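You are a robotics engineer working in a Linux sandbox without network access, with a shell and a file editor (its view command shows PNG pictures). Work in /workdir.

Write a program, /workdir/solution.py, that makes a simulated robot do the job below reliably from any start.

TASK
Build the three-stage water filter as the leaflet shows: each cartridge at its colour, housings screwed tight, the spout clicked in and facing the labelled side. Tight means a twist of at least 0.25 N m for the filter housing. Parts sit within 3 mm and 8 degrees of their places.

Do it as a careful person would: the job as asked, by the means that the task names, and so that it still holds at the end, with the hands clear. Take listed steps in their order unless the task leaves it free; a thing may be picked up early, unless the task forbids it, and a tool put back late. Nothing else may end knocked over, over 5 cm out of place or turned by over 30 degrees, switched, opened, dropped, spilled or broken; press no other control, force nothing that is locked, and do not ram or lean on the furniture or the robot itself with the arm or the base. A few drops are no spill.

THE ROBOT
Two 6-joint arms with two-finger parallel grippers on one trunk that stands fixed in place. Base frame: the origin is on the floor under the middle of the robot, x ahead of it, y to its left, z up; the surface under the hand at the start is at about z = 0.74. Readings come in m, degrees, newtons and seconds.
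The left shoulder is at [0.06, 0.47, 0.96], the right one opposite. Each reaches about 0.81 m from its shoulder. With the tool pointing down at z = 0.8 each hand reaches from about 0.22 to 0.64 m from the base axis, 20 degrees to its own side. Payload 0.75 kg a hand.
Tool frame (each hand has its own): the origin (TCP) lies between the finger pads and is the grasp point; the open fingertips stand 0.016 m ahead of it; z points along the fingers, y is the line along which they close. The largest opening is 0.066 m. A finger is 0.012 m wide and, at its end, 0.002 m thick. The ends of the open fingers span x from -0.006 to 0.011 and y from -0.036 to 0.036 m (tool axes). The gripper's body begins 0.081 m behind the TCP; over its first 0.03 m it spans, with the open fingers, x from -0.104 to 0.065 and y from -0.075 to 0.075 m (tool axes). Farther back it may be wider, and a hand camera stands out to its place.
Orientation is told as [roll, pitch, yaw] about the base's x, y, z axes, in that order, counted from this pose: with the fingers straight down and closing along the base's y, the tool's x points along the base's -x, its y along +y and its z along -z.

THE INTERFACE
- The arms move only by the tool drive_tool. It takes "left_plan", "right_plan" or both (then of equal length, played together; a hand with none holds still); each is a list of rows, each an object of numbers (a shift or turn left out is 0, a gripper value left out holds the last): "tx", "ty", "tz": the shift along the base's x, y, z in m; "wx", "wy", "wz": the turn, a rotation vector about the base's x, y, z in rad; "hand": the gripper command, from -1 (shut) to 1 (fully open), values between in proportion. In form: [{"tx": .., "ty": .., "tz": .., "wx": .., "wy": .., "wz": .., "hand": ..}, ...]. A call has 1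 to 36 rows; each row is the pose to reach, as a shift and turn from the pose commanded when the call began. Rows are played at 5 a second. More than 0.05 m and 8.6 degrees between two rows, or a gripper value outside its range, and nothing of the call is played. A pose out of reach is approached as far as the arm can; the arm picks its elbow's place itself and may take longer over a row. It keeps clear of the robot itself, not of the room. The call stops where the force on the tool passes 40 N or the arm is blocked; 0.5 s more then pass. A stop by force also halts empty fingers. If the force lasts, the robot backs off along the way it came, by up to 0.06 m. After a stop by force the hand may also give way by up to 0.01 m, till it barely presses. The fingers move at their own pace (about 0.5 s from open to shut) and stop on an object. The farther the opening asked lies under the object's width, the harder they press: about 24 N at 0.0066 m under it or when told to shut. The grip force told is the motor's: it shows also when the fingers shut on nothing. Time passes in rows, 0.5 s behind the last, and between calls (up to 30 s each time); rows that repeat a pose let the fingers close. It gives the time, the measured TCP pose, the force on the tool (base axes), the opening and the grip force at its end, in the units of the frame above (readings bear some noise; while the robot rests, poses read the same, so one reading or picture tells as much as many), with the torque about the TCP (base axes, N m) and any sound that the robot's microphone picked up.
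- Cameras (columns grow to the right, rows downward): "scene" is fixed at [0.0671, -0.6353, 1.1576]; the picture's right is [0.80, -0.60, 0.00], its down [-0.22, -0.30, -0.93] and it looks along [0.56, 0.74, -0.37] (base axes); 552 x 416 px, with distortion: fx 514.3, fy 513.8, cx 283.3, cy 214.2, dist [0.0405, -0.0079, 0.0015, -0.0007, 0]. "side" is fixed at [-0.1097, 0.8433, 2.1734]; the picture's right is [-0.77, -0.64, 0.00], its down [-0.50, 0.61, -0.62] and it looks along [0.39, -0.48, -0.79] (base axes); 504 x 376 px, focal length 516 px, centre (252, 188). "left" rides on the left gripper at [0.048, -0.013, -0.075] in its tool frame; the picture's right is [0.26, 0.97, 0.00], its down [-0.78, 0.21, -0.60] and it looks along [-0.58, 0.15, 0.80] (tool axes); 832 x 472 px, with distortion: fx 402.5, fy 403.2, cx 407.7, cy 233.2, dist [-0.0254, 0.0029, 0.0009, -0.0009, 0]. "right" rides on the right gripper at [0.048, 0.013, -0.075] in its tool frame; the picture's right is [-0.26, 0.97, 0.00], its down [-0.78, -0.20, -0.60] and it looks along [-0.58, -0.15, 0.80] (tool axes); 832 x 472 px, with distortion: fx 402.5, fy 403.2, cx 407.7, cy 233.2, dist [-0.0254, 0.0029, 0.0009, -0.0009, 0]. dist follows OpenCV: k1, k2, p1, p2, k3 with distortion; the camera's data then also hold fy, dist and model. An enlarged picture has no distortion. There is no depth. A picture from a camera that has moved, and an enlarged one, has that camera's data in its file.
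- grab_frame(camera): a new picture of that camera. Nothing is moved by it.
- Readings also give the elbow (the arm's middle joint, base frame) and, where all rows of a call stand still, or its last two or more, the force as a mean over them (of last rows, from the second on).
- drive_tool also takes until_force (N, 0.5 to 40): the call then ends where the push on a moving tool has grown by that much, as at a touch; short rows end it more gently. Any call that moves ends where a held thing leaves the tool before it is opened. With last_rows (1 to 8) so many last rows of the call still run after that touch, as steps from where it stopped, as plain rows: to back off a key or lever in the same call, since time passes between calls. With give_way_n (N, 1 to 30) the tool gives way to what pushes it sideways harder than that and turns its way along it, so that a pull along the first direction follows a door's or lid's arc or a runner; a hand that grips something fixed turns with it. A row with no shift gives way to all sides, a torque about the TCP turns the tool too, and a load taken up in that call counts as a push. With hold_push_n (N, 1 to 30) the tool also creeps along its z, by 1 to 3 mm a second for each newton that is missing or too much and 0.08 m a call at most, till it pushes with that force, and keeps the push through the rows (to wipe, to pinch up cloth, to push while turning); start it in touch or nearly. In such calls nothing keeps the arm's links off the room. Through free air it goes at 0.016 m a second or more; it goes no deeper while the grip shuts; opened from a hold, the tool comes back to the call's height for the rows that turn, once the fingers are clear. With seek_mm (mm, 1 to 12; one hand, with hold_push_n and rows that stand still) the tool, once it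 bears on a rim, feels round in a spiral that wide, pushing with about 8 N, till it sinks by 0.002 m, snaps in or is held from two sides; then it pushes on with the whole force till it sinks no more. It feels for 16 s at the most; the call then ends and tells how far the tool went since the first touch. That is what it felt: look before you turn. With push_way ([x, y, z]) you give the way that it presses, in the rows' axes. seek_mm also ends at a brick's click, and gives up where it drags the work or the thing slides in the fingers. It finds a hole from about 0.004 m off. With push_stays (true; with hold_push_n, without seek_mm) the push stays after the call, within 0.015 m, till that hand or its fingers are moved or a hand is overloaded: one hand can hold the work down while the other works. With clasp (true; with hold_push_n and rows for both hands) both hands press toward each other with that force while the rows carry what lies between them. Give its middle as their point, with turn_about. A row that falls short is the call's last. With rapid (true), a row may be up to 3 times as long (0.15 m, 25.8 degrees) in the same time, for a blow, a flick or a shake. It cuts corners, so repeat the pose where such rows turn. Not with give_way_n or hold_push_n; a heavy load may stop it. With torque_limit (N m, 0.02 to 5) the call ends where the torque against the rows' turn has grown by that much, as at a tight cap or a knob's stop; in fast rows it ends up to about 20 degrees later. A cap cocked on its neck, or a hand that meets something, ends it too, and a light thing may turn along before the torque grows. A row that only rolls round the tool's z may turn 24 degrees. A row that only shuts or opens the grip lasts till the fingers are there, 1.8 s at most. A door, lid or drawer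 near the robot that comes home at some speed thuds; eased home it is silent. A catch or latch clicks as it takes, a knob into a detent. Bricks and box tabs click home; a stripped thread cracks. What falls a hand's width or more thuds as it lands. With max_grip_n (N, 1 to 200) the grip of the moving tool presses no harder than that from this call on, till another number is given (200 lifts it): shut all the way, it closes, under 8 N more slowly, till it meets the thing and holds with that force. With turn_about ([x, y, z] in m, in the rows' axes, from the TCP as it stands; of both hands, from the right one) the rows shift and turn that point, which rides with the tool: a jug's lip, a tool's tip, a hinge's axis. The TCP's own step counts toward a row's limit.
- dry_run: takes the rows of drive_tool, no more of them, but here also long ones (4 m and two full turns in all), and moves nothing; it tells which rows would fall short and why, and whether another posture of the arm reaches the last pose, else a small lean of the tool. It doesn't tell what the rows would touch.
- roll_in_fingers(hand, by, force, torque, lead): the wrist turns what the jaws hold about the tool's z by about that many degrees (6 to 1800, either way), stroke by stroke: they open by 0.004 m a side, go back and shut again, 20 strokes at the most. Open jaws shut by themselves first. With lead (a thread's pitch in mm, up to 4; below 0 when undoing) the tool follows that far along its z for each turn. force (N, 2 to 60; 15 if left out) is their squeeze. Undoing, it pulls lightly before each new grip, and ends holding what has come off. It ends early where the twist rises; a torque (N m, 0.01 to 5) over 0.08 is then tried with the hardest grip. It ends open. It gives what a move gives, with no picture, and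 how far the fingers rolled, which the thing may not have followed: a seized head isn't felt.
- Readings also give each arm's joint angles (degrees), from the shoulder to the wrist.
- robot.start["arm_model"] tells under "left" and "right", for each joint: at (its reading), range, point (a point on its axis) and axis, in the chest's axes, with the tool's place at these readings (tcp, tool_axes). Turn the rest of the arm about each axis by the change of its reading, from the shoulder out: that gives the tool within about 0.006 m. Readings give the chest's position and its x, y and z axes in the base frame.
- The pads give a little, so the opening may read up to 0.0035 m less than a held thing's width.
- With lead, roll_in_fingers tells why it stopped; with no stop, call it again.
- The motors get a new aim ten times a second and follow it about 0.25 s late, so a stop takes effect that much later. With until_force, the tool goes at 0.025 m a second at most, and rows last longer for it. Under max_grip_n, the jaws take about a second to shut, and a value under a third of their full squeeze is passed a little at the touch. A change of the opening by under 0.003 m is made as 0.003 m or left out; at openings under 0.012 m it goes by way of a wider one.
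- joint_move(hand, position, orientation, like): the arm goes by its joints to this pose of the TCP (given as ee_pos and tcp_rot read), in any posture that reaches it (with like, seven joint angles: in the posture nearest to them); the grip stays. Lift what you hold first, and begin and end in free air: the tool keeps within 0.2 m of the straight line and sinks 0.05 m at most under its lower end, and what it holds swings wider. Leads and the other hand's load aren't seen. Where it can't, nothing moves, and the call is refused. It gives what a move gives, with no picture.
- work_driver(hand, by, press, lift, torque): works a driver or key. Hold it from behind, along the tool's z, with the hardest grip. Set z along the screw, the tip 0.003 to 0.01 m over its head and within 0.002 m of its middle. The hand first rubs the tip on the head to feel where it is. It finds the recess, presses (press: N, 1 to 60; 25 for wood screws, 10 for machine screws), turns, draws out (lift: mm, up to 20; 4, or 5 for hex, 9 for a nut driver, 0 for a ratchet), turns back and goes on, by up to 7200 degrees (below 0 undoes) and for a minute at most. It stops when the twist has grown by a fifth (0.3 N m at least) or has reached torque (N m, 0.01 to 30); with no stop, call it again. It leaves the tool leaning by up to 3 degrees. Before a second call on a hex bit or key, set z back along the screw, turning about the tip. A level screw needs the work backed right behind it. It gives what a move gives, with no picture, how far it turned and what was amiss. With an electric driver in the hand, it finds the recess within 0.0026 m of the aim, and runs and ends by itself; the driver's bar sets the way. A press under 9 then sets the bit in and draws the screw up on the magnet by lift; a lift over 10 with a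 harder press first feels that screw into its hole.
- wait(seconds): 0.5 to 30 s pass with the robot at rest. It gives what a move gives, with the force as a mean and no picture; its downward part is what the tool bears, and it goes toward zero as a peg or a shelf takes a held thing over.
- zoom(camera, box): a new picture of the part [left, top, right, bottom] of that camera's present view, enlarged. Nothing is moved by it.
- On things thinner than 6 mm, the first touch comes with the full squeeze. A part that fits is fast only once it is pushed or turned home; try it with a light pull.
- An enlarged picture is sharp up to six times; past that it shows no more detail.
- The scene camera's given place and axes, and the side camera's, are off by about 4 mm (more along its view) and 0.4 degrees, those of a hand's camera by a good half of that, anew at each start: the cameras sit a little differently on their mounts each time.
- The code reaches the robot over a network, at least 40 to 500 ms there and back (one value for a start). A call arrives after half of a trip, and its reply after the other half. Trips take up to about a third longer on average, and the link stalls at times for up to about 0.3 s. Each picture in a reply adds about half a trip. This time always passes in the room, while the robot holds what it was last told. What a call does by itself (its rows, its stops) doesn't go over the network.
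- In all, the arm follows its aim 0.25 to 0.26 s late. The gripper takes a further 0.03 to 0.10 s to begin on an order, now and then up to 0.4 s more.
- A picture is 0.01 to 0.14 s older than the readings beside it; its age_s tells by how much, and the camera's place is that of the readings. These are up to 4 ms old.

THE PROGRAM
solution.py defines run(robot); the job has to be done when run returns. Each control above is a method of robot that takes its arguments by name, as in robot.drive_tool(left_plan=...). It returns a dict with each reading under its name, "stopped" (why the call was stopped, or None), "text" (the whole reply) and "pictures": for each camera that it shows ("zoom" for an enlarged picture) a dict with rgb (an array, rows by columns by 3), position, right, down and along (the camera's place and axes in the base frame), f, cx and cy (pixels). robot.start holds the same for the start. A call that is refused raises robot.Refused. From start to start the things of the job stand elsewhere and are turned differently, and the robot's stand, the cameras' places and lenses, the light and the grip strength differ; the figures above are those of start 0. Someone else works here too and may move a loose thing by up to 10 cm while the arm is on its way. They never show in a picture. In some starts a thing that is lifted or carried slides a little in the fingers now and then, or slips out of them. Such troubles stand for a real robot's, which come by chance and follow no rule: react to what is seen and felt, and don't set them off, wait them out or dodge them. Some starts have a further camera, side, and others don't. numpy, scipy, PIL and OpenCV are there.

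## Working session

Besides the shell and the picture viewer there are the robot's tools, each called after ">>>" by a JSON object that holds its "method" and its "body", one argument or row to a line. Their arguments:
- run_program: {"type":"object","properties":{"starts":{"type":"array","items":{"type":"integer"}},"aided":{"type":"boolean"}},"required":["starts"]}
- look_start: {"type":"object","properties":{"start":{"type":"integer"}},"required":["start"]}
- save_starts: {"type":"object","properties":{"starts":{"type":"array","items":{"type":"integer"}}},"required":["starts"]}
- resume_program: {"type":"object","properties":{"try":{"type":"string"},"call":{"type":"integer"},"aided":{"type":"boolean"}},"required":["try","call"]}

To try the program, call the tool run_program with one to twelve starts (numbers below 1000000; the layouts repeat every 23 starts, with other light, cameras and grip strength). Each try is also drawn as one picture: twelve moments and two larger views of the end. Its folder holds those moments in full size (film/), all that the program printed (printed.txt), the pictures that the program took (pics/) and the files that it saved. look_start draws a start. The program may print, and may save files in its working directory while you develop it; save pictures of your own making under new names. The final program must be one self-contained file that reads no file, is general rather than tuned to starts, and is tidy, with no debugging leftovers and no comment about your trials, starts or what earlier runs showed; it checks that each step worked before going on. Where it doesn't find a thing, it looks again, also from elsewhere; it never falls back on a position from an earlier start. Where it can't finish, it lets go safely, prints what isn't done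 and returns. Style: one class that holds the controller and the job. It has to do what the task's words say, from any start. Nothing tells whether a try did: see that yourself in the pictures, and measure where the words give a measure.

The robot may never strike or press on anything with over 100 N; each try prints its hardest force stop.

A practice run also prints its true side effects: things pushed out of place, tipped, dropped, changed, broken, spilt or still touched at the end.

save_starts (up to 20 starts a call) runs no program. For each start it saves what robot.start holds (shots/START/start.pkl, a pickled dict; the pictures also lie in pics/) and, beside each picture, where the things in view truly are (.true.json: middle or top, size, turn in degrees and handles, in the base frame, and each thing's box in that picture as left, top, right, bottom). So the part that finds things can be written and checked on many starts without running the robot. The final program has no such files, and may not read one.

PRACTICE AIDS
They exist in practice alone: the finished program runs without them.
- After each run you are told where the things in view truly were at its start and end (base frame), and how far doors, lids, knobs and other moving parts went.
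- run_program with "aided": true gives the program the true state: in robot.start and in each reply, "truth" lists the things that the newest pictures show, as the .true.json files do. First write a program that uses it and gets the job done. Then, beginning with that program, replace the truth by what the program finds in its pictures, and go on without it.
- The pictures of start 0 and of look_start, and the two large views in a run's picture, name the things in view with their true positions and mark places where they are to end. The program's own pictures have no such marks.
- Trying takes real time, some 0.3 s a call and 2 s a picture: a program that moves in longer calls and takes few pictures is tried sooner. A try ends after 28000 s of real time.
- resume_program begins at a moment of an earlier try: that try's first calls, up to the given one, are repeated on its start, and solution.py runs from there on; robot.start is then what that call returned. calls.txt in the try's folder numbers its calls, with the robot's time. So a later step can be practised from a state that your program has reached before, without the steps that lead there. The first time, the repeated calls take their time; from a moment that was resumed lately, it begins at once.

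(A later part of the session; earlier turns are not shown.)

View /workdir/tmp/a.png

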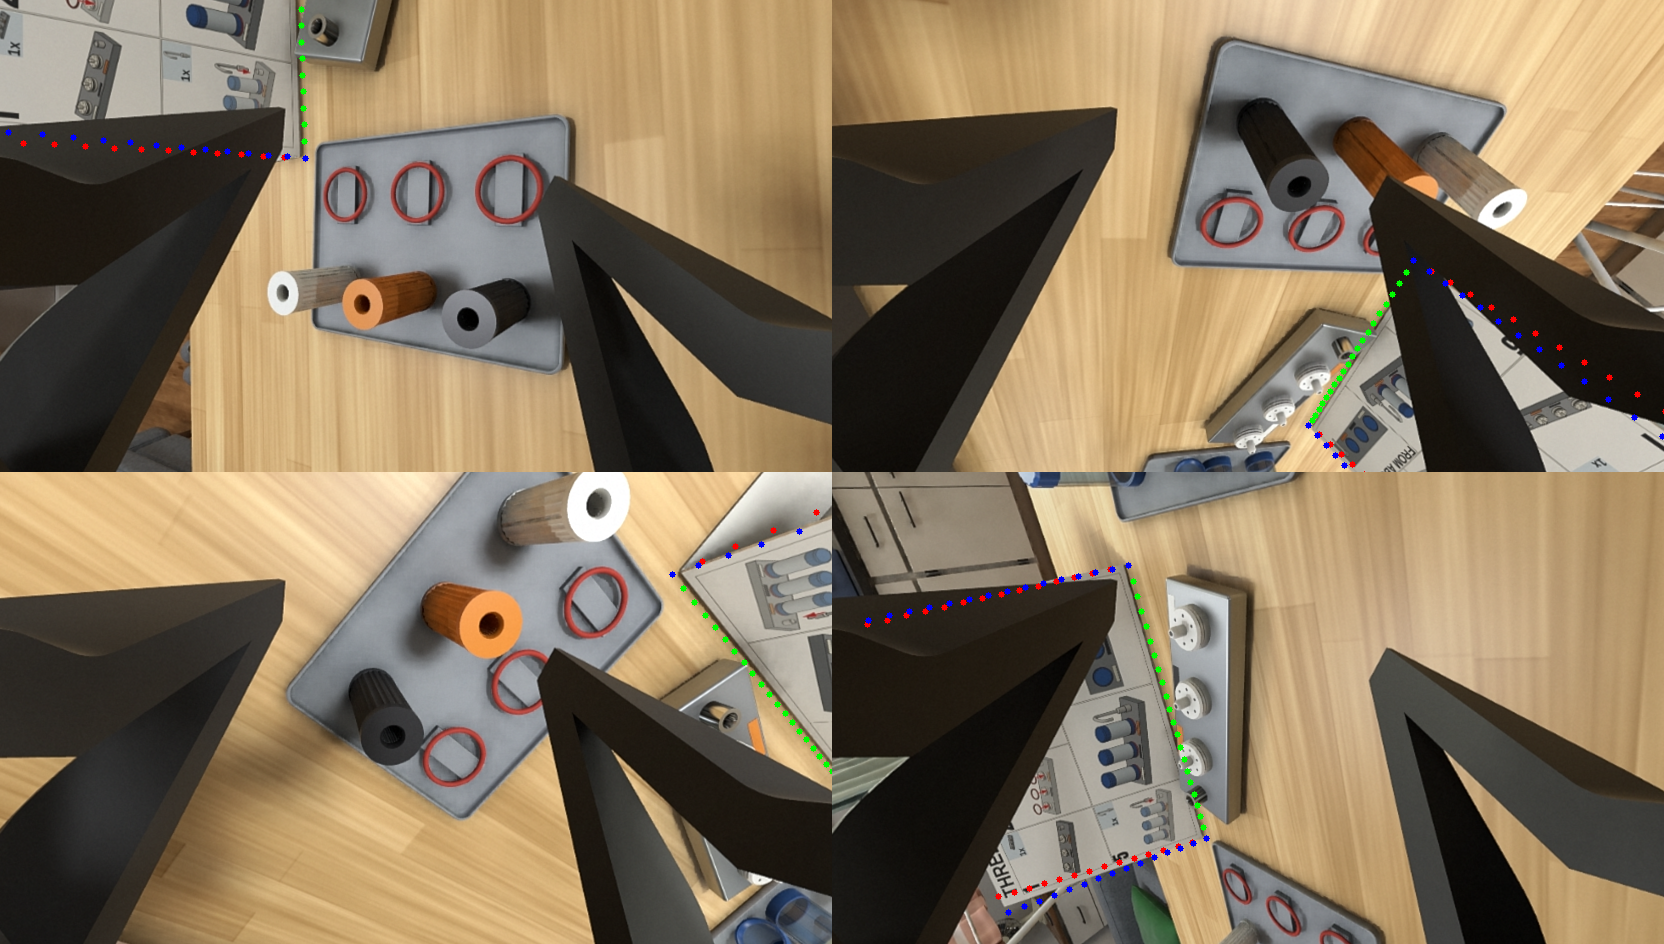

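```bash
cd /workdir && ls && wc -l src/*.py dev/*.py tools/* && cat tools/build.sh && cat src/00* 2>/dev/null; cat src/10_geometry.py src/20_arm.py
```

```text
dev
pics
runs
shots
solution.py
src
start0
tmp
tools
   159 src/10_geometry.py
   107 src/20_arm.py
   118 src/30_dots.py
    88 src/40_kinds.py
   144 src/50_outline.py
    38 src/55_slide.py
   155 src/60_motion.py
   133 src/70_looking.py
    68 src/80_base.py
   453 dev/core.py
   453 dev/core_v1.py
    43 dev/devc.py
    42 dev/exp.py
   119 dev/kin.py
    43 dev/off.py
  1010 dev/prog.py
     9 dev/showlog.py
    64 dev/vis.py
     3 tools/build.sh
     9 tools/calls.py
    16 tools/mont.py
    12 tools/truth.py
  3286 total
#!/bin/bash
# builds dev/prog.py from src; with "final" also solution.py
cd /workdir && cat src/*.py > dev/prog.py && python3 -c "import sys; sys.path.insert(0,'dev'); import prog" && if [ "$1" = final ]; then cp dev/prog.py solution.py; fi
"""Builds the three-stage water filter.

The hand cameras calibrate both arms on the holes in the base's necks. The base is slid within reach, and each part
is found by its outline, gripped, measured again in the fingers, put on and checked. Lengths are in metres.
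"""
from types import SimpleNamespace as Record

import cv2
import numpy as np
from scipy import ndimage
from scipy.spatial import cKDTree
from scipy.spatial.transform import Rotation

MM, DEG = 0.001, np.pi / 180
X, Y, Z = 0, 1, 2
UP = np.array([0.0, 0.0, 1.0])
TABLE = 0.74
inverse = np.linalg.inv


# Poses are 4 x 4 matrices; most functions also take stacks of them.

def rot(axis, angle):
    R = np.zeros(np.shape(angle) + (3, 3))
    i, j = (axis + 1) % 3, (axis + 2) % 3
    R[..., axis, axis] = 1
    R[..., i, i] = R[..., j, j] = np.cos(angle)
    R[..., j, i], R[..., i, j] = np.sin(angle), -np.sin(angle)
    return R


def turn(vector):
    return Rotation.from_rotvec(vector).as_matrix()


def xyz(x, y, z):
    return np.stack(np.broadcast_arrays(x, y, z), -1).astype(float)


def pose(axes=np.eye(3), place=(0, 0, 0)):
    T = np.zeros(np.broadcast_shapes(np.shape(axes)[:-2], np.shape(place)[:-1]) + (4, 4))
    T[..., :3, :3], T[..., :3, 3], T[..., 3, 3] = axes, place, 1
    return T


def flat_pose(place):
    """The pose on the table for x, y and yaw."""
    x, y, yaw = np.moveaxis(np.asarray(place), -1, 0)
    return pose(rot(Z, yaw), xyz(x, y, TABLE))


def flat_place(T):
    return np.r_[T[:2, 3], bearing(T[:, X])]


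def apply(T, points):
    if np.ndim(points) == 1:
        return T[..., :3, :3] @ points + T[..., :3, 3]
    return points @ np.swapaxes(T[..., :3, :3], -1, -2) + T[..., None, :3, 3]


def moved(T, step):
    """T shifted by the step's first three numbers and turned about its own origin by any further ones."""
    step = np.asarray(step, float)
    axes = turn(step[..., 3:]) @ T[..., :3, :3] if step.shape[-1] > 3 else T[..., :3, :3]
    return pose(axes, T[..., :3, 3] + step[..., :3])


def gap(A, B):
    """The step that takes pose B to pose A."""
    twist = Rotation.from_matrix(A[..., :3, :3] @ np.swapaxes(B[..., :3, :3], -1, -2)).as_rotvec()
    return np.concatenate([A[..., :3, 3] - B[..., :3, 3], twist], -1)


def norm(v):
    return np.sqrt(dot(v, v))


def dot(a, b):
    return np.einsum("...i,...i", a, b)


def unit(v):
    return v / (norm(v)[..., None] + 1e-12)


def bearing(v):
    return np.arctan2(v[..., 1], v[..., 0])


def tilt(T):
    return np.arccos(np.clip(T[..., Z, Z], -1, 1))


def wrap(angle):
    return (angle + np.pi) % (2 * np.pi) - np.pi


def circle(count):
    angles = np.arange(count) * 2 * np.pi / count
    return xyz(np.cos(angles), np.sin(angles), 0)


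def linearised(function, x, step=1e-6):
    values = function(x + step * np.vstack([np.zeros(len(x)), np.eye(len(x))])).reshape(len(x) + 1, -1)
    return values[0], (values[1:] - values[0]).T / step


def damped_step(J, miss, damping):
    return np.linalg.solve(J.T @ J + np.eye(J.shape[1]) * np.square(damping), J.T @ miss)


def filled(path):
    """The postures, with more of them in between."""
    return np.vstack([path[0]] + [np.linspace(a, b, int(abs(b - a).max() / (2 * DEG)) + 2)[1:]
                                  for a, b in zip(path, path[1:])])


# Solids stand for things in tests of clearance and of lines of sight. They are given in millimetres.

def block(low, high):
    low, high = np.multiply(low, MM), np.multiply(high, MM)
    return Record(frame=pose(place=(low + high) / 2), half=(high - low) / 2, round=False)


def rod(start, end, radius, bore=None):
    start, end = np.multiply(start, MM), np.multiply(end, MM)
    along = end - start
    inner = -radius if bore is None else bore
    return Record(frame=pose(rot(Z, bearing(along)) @ rot(Y, np.arccos(unit(along)[Z])), (start + end) / 2), round=True,
                  half=np.array([(radius - inner) / 2 * MM, (radius + inner) / 2 * MM, norm(along) / 2]))


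def placed(solids, T):
    return [Record(frame=T @ solid.frame, half=solid.half, round=solid.round) for solid in solids]


def distance_to(solids, points, limit=0.08):
    """Each point's signed distance from the nearest solid, up to the limit."""
    flat = np.reshape(points, (-1, 3))
    low, high = flat.min(0, initial=9), flat.max(0, initial=-9)
    least = np.full(len(flat), float(limit))
    for solid in solids:
        middle = solid.frame[:3, 3]
        if norm(middle - np.clip(middle, low, high)) < solid.half.sum() + limit:
            x, y, z = abs(solid.frame[:3, :3].T @ (flat - middle).T)
            if solid.round:
                beyond = np.array([abs(np.sqrt(x * x + y * y) - solid.half[Y]) - solid.half[X], z - solid.half[Z]])
            else:
                beyond = np.array([x, y, z]) - solid.half[:, None]
            least = np.minimum(least, norm(np.maximum(beyond, 0).T) + np.minimum(beyond.max(0), 0))
    return least.reshape(np.shape(points)[:-1])


def skin(solids):
    """Points spread over round solids."""
    return np.vstack([apply(solid.frame, circle(8) * solid.half[:2].sum() + height * UP) for solid in solids
                      for height in np.linspace(-1, 1, int(solid.half[Z] / 0.014) + 2) * solid.half[Z]])


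# The arms. A posture is six joint angles, the wrist always bent the same way.

SIDE = {"left": 1, "right": -1}
OTHER = {"left": "right", "right": "left"}
JOINT_SIGNS = {"left": np.array([-1, 1, 1, -1, 1, -1]), "right": np.ones(6)}
UPPER_ARM, CRANK, FOREARM, HAND = 0.30585, 11.22 * DEG, 0.3, 0.1997
JOINT_RANGE = np.array([[-120, -60, 36, -150, 14, -171], [120, 66, 160, 150, 116, 171]]) * DEG
DOWN = np.diag([-1.0, 1.0, -1.0])
WIDE = 0.066
COMPLIANCE = np.array([0.37, 0.155, 0.17, 0.7, 0.5, 1.5]) * DEG
FRICTION = np.array([0.22, 0.1, 0.15, 0.17, 0.15, 0.25]) * DEG
LOAD_FRICTION = 0.53
# An arm's unknown errors: joint offsets, shift and tilt of the shoulder, shift and turn of the camera.
ERROR_SPREAD = np.r_[np.array([0.9, 0.5, 0.5, 2.5, 1.5, 2.5]) * DEG, [2 * MM] * 3, [0.3 * DEG] * 2,
                     [2.5 * MM] * 3, [0.2 * DEG] * 3]
CAMERA_MOUNT = {"left": pose(turn(np.array([-31.16, -23.97, 72.42]) * DEG), [0.0477, -0.01263, -0.0751]),
                "right": pose(turn(np.array([-25.67, -33.36, 100.77]) * DEG), [0.0477, 0.01263, -0.0751])}
# A finger's sections from its tip back: z, least and greatest x, thickness.
FINGER = np.array([[16, -4, 10, 3], [-4, -13, 14, 11], [-42, -29, 23, 30], [-81, -30, 25, 42]]) * MM
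FINGERTIP = np.array([2, 0, 9]) * MM
# Balls that fill the gripper's rail, its cameras and the wrist: x, y, z, radius.
PALM = np.array([[x, y, -94, 14] for x in (-25, -4, 17) for y in range(-64, 65, 16)]
                + [[50, y, z, 18] for y in (-13, 13) for z in (-84, -104)]
                + [[x, y, z, 18] for x in (-52, -75, -98) for y in (-9, 9) for z in (-104, -126)]
                + [[0, 0, z, 40] for z in (-135, -170, -200)]) * MM
GRIPPER = [block((-115, -80, -240), (70, 80, -75)), block((-30, -70, -75), (25, 70, 16))]


def shoulder(hand):
    return np.array([0.06, 0.47 * SIDE[hand], 0.96])


def tool_axes(heading, lean, roll=0.0):
    """The tool pointing down, its tip leant toward the heading; at roll 0 the camera is underneath."""
    return rot(Z, heading) @ rot(Y, np.pi - lean) @ rot(Z, roll)


def chain(hand, q):
    """The tool's pose, and a point on and the direction of each joint's axis."""
    q = np.moveaxis(q, -1, 0)
    waist = rot(Z, q[0])
    elbow = shoulder(hand) + (waist @ rot(Y, q[1] + CRANK))[..., Z] * UPPER_ARM
    top = np.broadcast_to(shoulder(hand), elbow.shape)
    forearm = waist @ rot(Y, q[1] + q[2]) @ rot(Z, q[3])
    wrist = elbow + forearm[..., Z] * FOREARM
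    tool = forearm @ rot(Y, q[4]) @ rot(Z, q[5])
    return (pose(tool, wrist + tool[..., Z] * HAND), np.stack([top, top, elbow, wrist, wrist, wrist], -2),
            np.stack([waist[..., Z], waist[..., Y], waist[..., Y], forearm[..., Z], forearm[..., Y], tool[..., Z]], -2))


def forward(hand, q):
    return chain(hand, q)[0]


def jacobian(hand, q, point=(0, 0, 0)):
    T, points, axes = chain(hand, q)
    return np.vstack([np.cross(axes, apply(T, point) - points).T, axes.T])


def joints_for(hand, T):
    """The posture for a tool pose; a pose out of reach gives a straight elbow, which is out of range."""
    wrist = T[..., :3, 3] - T[..., :3, Z] * HAND - shoulder(hand)
    bend = np.arccos(np.clip((dot(wrist, wrist) - UPPER_ARM ** 2 - FOREARM ** 2) / (2 * UPPER_ARM * FOREARM), -1, 1))
    upper = (np.arctan2(norm(wrist[..., :2]), wrist[..., Z])
             - np.arctan2(FOREARM * np.sin(bend), UPPER_ARM + FOREARM * np.cos(bend)))
    M = rot(Y, -upper - bend) @ rot(Z, -bearing(wrist)) @ T[..., :3, :3]
    return np.stack([bearing(wrist), upper - CRANK, bend + CRANK, bearing(M[..., Z]), tilt(M),
                     np.arctan2(M[..., Z, Y], -M[..., Z, X])], -1)


def joint_margin(q):
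    return np.minimum(q - JOINT_RANGE[0], JOINT_RANGE[1] - q).min(-1)


def joint_loads(hand, q, force):
    """Torques on the joints from the links' weight and from a force on the tool."""
    T, points, axes = chain(hand, q)
    top, elbow, wrist = np.moveaxis(points, -2, 0)[1:4]
    return sum(dot(axes, np.cross(at[..., None, :] - points, load)) * (np.arange(6) < carriers)
               for load, at, carriers in ((-7.7 * UP, 0.32 * top + 0.68 * elbow, 2),
                                          (-7.3 * UP, 0.4 * elbow + 0.6 * wrist, 3),
                                          (-7.4 * UP, apply(T, [-0.006, 0, -0.115]), 6), (force, T[..., :3, 3], 6)))


def mount(hand, errors):
    lean = rot(X, errors[..., 9]) @ rot(Y, errors[..., 10])
    return pose(lean, shoulder(hand) + errors[..., 6:9] - lean @ shoulder(hand))


def true_tool(hand, q, errors):
    return mount(hand, errors) @ forward(hand, q + errors[..., :6])


def true_camera(hand, q, errors):
    return true_tool(hand, q, errors) @ moved(CAMERA_MOUNT[hand], errors[..., 11:17])


def finger_balls(opening):
    balls = []
    for z in np.array([14, 9, 2, -7, -18, -31, -46, -64]) * MM:
        low, high, thickness = (np.interp(-z, -FINGER[:, 0], column) for column in FINGER.T[1:])
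        radius = thickness / 2
        balls += [[x, side * (opening / 2 + radius), z, radius]
                  for side in (-1, 1) for x in np.linspace(low + 0.8 * radius, high - 0.8 * radius, 3)]
    return np.array(balls)
```

```bash
cd /workdir && cat src/30_dots.py src/40_kinds.py
```

```text
# Pictures. A view is an undistorted picture with its camera's pose and matrix.

def project(view, points, camera=None):
    local = apply(inverse(view.camera if camera is None else camera), points)
    return local[..., :2] / np.maximum(local[..., 2:], 0.003) * view.focus + view.centre


def on_level(view, pixels, height):
    """Where the pixels' rays meet a level plane, and the depth there."""
    rays = np.c_[(pixels - view.centre) / view.focus, np.ones(len(pixels))] @ view.camera[:3, :3].T
    depth = (height - view.camera[Z, 3]) / rays[:, Z]
    return view.camera[:3, 3] + rays * depth[:, None], depth


def sample(image, pixels):
    """The image's values at the pixels; zero outside it."""
    rows = pixels.astype(np.float32).reshape(-1, pixels.shape[-2], 2)
    return cv2.remap(image, rows, None, cv2.INTER_LINEAR).reshape(pixels.shape[:-1] + image.shape[2:])


# The base's frame has x along the necks toward the socket and the labels at -y.

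NECKS = np.array([-108, -24, 60]) * MM
SOCKET, LABELS = 125 * MM, -39 * MM
DECK, NECK_TOP, SPIGOT_TOP = 29 * MM, 45 * MM, 61 * MM
HOLES = np.vstack([np.vstack([circle(6) * 15 * MM + [x, 0, NECK_TOP], [x, 0, SPIGOT_TOP]]) for x in NECKS])


def dark_dots(view):
    """Small dark blobs on a pale ground, as rows of column, row and radius."""
    grey = view.rgb.mean(2, np.float32)
    sigmas = 1.1 * 1.3 ** np.arange(9)
    blurred = np.array([cv2.GaussianBlur(grey, (0, 0), sigma) for sigma in sigmas])
    response = (blurred[1:] - blurred[:-1]) / (blurred[1:] + 20)
    dots = []
    for k, v, u in zip(*np.nonzero((response == ndimage.maximum_filter(response, 3)) & (response > 0.025))):
        radius = 1.6 * sigmas[k]
        if min(u, v, grey.shape[1] - 1 - u, grey.shape[0] - 1 - v) < radius + 1:
            continue
        patch = response[k, v - 1:v + 2, u - 1:u + 2]
        mixed = (patch[2, 2] + patch[0, 0] - patch[2, 0] - patch[0, 2]) / 4
        curvature = np.array([[patch[1] @ [1, -2, 1], mixed], [mixed, patch[:, 1] @ [1, -2, 1]]])
        if np.linalg.det(curvature) <= 0.12 * np.trace(curvature) ** 2:
            continue
        ground = sample(view.rgb, [u, v] + circle(16)[:, :2] * (1.45 * radius + 1))
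        colour = np.median(ground, 0)
        if blurred[0, v, u] < 0.85 * np.percentile(ground.mean(1), 25) and colour.min() > max(55, 0.7 * colour.max()):
            slope = np.array([patch[1, 2] - patch[1, 0], patch[2, 1] - patch[0, 1]]) / 2
            dots.append([*([u, v] - np.linalg.solve(curvature, slope)), radius])
    return np.array(dots).reshape(-1, 3)


def hexagons(view, dots):
    """Groups of dots that lie like a neck's six holes: middle, first spoke (both complex) and the dots' numbers."""
    places, depth = on_level(view, dots[:, :2], TABLE + NECK_TOP)
    radius = dots[:, 2] * depth / view.focus[0]
    numbers = np.nonzero((depth < 0.6) & (radius > 1 * MM) & (radius < 3.5 * MM))[0]
    z = places[numbers, X] + 1j * places[numbers, Y]
    spokes = circle(6) @ [1, 1j, 0]
    found = []
    for i, j in cKDTree(places[numbers, :2]).query_pairs(19 * MM):
        for side in (1, 5):
            middle = z[i] + (z[j] - z[i]) * spokes[side]
            spoke = z[i] - middle
            for tolerance in (6 * MM, 4 * MM, 3 * MM):
                distance = abs((middle + spoke * spokes)[:, None] - z)
                near, nearest = distance.min(1) < tolerance, distance.argmin(1)
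                if near.sum() < 4 or not 11 * MM < abs(spoke) < 19 * MM:
                    break
                middle, spoke = np.linalg.lstsq(np.c_[np.ones(6), spokes][near], z[nearest[near]], rcond=None)[0]
            else:
                found.append((near.sum() - 300 * distance.min(1)[near].mean(), middle, spoke,
                              np.where(near, numbers[nearest], -1)))
    kept = []
    for _, *hexagon in sorted(found, key=lambda entry: -entry[0]):
        if all(abs(hexagon[0] - other[0]) > 0.04 for other in kept):
            kept.append(hexagon)
    return kept[:5]


def fit_holes(view, camera, dots, holes, seen):
    """Refines the camera's pose in the base's frame from pairs of holes and dots; None if too few pair up."""
    for tolerance in (5, 3, 1.5, 1.2):
        for _ in range(3):
            miss, J = linearised(lambda x: (project(view, HOLES[holes], moved(camera, x)) - dots[seen]) / 0.2, np.zeros(6))
            information = J.T @ J + np.diag([400] * 3 + [25] * 3)
            camera = moved(camera, -np.linalg.solve(information, J.T @ miss))
        distance, nearest = cKDTree(dots).query(project(view, HOLES, camera))
        holes = np.nonzero(distance < tolerance)[0]
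        seen = nearest[holes]
        if len(holes) < 10:
            return None
    spread = inverse(information) + np.diag([0.2 * MM] * 3 + [0.06 * DEG] * 3) ** 2
    return Record(camera=camera, weight=np.linalg.cholesky(inverse(spread)).T, score=len(holes))


def sight_base(view):
    """The camera's pose in the base's frame, from the necks' holes and the orange label; None if they aren't seen."""
    dots = dark_dots(view)
    groups, sightings = hexagons(view, dots), []
    for middle, end, way in ((a, b, way) for a in groups for b in groups for way in (1, -1)):
        along = way * (end[0] - middle[0])
        if not 0.065 < abs(along) < 0.105:
            continue
        origin = middle[0] - NECKS[1] * along / abs(along)
        pairs = [(7 * neck + (k + round(np.angle(spoke / along) * 3 / np.pi)) % 6, numbers[k])
                 for neck, (_, spoke, numbers) in ((1, middle), (1 + way, end)) for k in range(6) if numbers[k] >= 0]
        sighting = fit_holes(view, inverse(flat_pose([origin.real, origin.imag, np.angle(along)])) @ view.camera,
                             dots[:, :2], *np.transpose(pairs))
        if sighting:
            strips = xyz(NECKS[2] + np.linspace(-0.02, 0.02, 7), [[LABELS], [-LABELS]], DECK)
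            red, _, blue = np.moveaxis(sample(view.rgb, project(view, strips, sighting.camera)) + 1.0, -1, 0)
            label, deck = np.where(shown(view, strips, sighting.camera) & (red > 50), blue / red, np.nan)
            if (label < 0.68).sum() > 1 and (deck > 0.85).sum() > 1:
                sightings.append(sighting)
    return max(sightings, key=lambda sighting: sighting.score, default=None)


# Outlines are given in millimetres. Each row holds a point, the edge's direction there, the normals of the two faces
# that meet in it, and a radius if the edge is the flank of a tube around that point.

def tube(path, radius):
    points, along = (path[1:] + path[:-1]) / 2, unit(np.diff(path, axis=0))
    return np.vstack([np.c_[points * MM, way * along, np.zeros((len(points), 6)), np.full(len(points), radius * MM)]
                      for way in ((1, -1) if radius else (1,))])


def lathe(profile, x=0, count=16):
    """A turned shape. Its profile of radii and heights runs up the outside; the two ends only give directions."""
    profile, out, rows = np.array(profile, float), circle(count), []
    slopes = np.diff(profile, axis=0)
    normals = [unit(out * rise - UP * spread) for spread, rise in slopes]
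    for (radius, z), below, above in zip(profile[1:], normals, normals[1:]):
        rows.append(np.c_[(out * radius + [x, 0, z]) * MM, np.cross(UP, out), below, above, np.zeros(count)])
    for (radius, z), (spread, rise) in zip(profile, slopes):
        if spread == 0 and rise > 5:
            rows.append(tube(xyz(x, 0, z + np.linspace(0, rise, int(rise / 8) + 2)), radius))
    return np.vstack(rows)


def rectangle(middle, length, width, step):
    corners = np.add(middle, xyz([-1, 1, 1, -1, -1], [-1, -1, 1, 1, -1], 0) * [length / 2, width / 2, 0])
    return np.vstack([tube(np.linspace(a, b, int(norm(b - a) / step) + 2), 0) for a, b in zip(corners, corners[1:])])


RED, ORANGE, BLUE, BLACK, WHITE, GREY, WOOD = range(7)


def patches(*groups):
    """Points behind which the picture should show a colour."""
    return np.vstack([np.c_[points * MM, np.full(len(points), colour)] for colour, points in groups])


def kind_of(name, solids, **traits):
    """Round things look the same from all sides. Lift is how far above the table a thing may rest, grain the step of
    the search for it, and seat the height of its foot on the base."""
    return Record(**{**dict(name=name, solids=solids, round=False, rests=[pose()], lift=0, grain=6 * MM), **traits})


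def lying(height, radius):
    return pose(rot(X, np.pi / 2), [0, height / 2 * MM, radius * MM])


BEND = np.linspace(0, np.pi, 11)
PIPE = np.vstack([xyz(0, 0, np.linspace(48, 104, 8)), xyz(32.5 - 32.5 * np.cos(BEND), 0, 111.5 + 32.5 * np.sin(BEND)),
                  [65, 0, 104]])
RING = kind_of("sealing ring", [rod((0, 0, 0), (0, 0, 4.5), 28.7, 24.3)],
               round=True, lift=11 * MM, width=57.5 * MM, height=4.5 * MM, seat=DECK,
               edges=tube(circle(24)[np.arange(25) % 24] * 26.7 + 2.25 * UP, 2.25),
               colours=patches((RED, circle(16) * 26.5 + 2.25 * UP)))
CARTRIDGES = [kind_of(name + " cartridge", [rod((0, 0, 0), (0, 0, 92), 19.5)],
                      round=True, rests=[pose(), lying(92, 19)], lift=6 * MM, width=39 * MM, height=92 * MM, seat=NECK_TOP,
                      edges=lathe([(8, 0), (19.5, 0), (19.5, 92), (8, 92), (8, 83)]),
                      colours=patches((colour, xyz(0, 0, np.arange(10, 83, 8)))))
              for name, colour in (("white", WHITE), ("black", BLACK), ("orange", ORANGE))]
HOUSING = kind_of("housing", [rod((0, 0, 0), (0, 0, 115), 28)],
                  round=True, rests=[pose(), lying(115, 28)], lift=6 * MM, width=56 * MM, height=115 * MM, seat=42 * MM,
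                  edges=lathe([(24.5, 9), (24.5, 0), (28, 0), (28, 14), (28, 93), (28, 112), (25, 115), (0, 115)]),
                  colours=patches((BLUE, circle(8) * 18 + 110 * UP), (BLUE, circle(8) * 27 + 7 * UP)))
SPOUT = kind_of("spout", [rod((0, 0, 0), (0, 0, 18), 6), rod((0, 0, 18), (0, 0, 43), 10)]
                + [rod(PIPE[a], PIPE[b], 5) for a, b in ((0, 8), (8, 10), (10, 12), (12, 14), (14, 16), (16, 19))],
                rests=[pose(), lying(149, 7)], lift=6 * MM, width=10 * MM, height=149 * MM, seat=30 * MM,
                edges=np.vstack([lathe([(6, 1), (6, 18), (10, 18), (10, 42), (5, 46)], count=8), tube(PIPE, 5)]),
                colours=patches((GREY, xyz(0, 0, np.arange(5, 45, 5)))))
SLEEVE = kind_of("sleeve", [rod((0, 0, 0), (0, 0, 18), 9.5)])
BAR = kind_of("bar", [block((-12, -29, -7), (12, 29, 0))])
TRAY = kind_of("tray", [block((-135, -105, 0), (135, 105, 4))]
               + [block((x - 2, -105, 0), (x + 2, 105, 14)) for x in (-133, 133)]
               + [block((-135, y - 2, 0), (135, y + 2, 14)) for y in (-103, 103)],
               grain=12 * MM, height=14 * MM, edges=rectangle((0, 0, 13), 270, 210, 20),
               colours=patches((GREY, rectangle((0, 0, 8), 240, 180, 60)[:, :3] / MM),
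                               (WOOD, rectangle((0, 0, 8), 310, 250, 70)[:, :3] / MM)))
BASE = kind_of("base", [block((-150, -50, 0), (150, 50, 29)), rod((125, 0, 29), (125, 0, 48), 12)]
               + [rod((x, 0, 29), (x, 0, top), radius) for x in NECKS / MM for radius, top in ((23.5, 44), (6, 61))],
               grain=8 * MM, height=61 * MM,
               edges=np.vstack([rectangle((0, 0, 29), 294, 94, 25), lathe([(12, 29), (12, 48), (8.5, 48), (6, 45)], 125)]
                               + [lathe([(23.5, 29), (23.5, 42), (20.5, 45), (6, 45), (6, 59)], x, 12) for x in NECKS / MM]
                               + [rectangle((x, LABELS / MM, 29), 50, 11, 10) for x in NECKS / MM]),
               colours=patches((GREY, rectangle((0, 10, 29), 270, 56, 50)[:, :3] / MM),
                               (WOOD, rectangle((0, 0, 29), 360, 160, 70)[:, :3] / MM)))
# The table, the robot's stand, and the far strip of the table with the leaflet.
ROOM = [block((140, -650, 640), (950, 650, 740)), block((-200, -650, 640), (190, 650, 835)),
        block((745, -220, 740), (950, 270, 1010))]
UNSEEN = [block((140, -650, 640), (950, 650, 895))]
```

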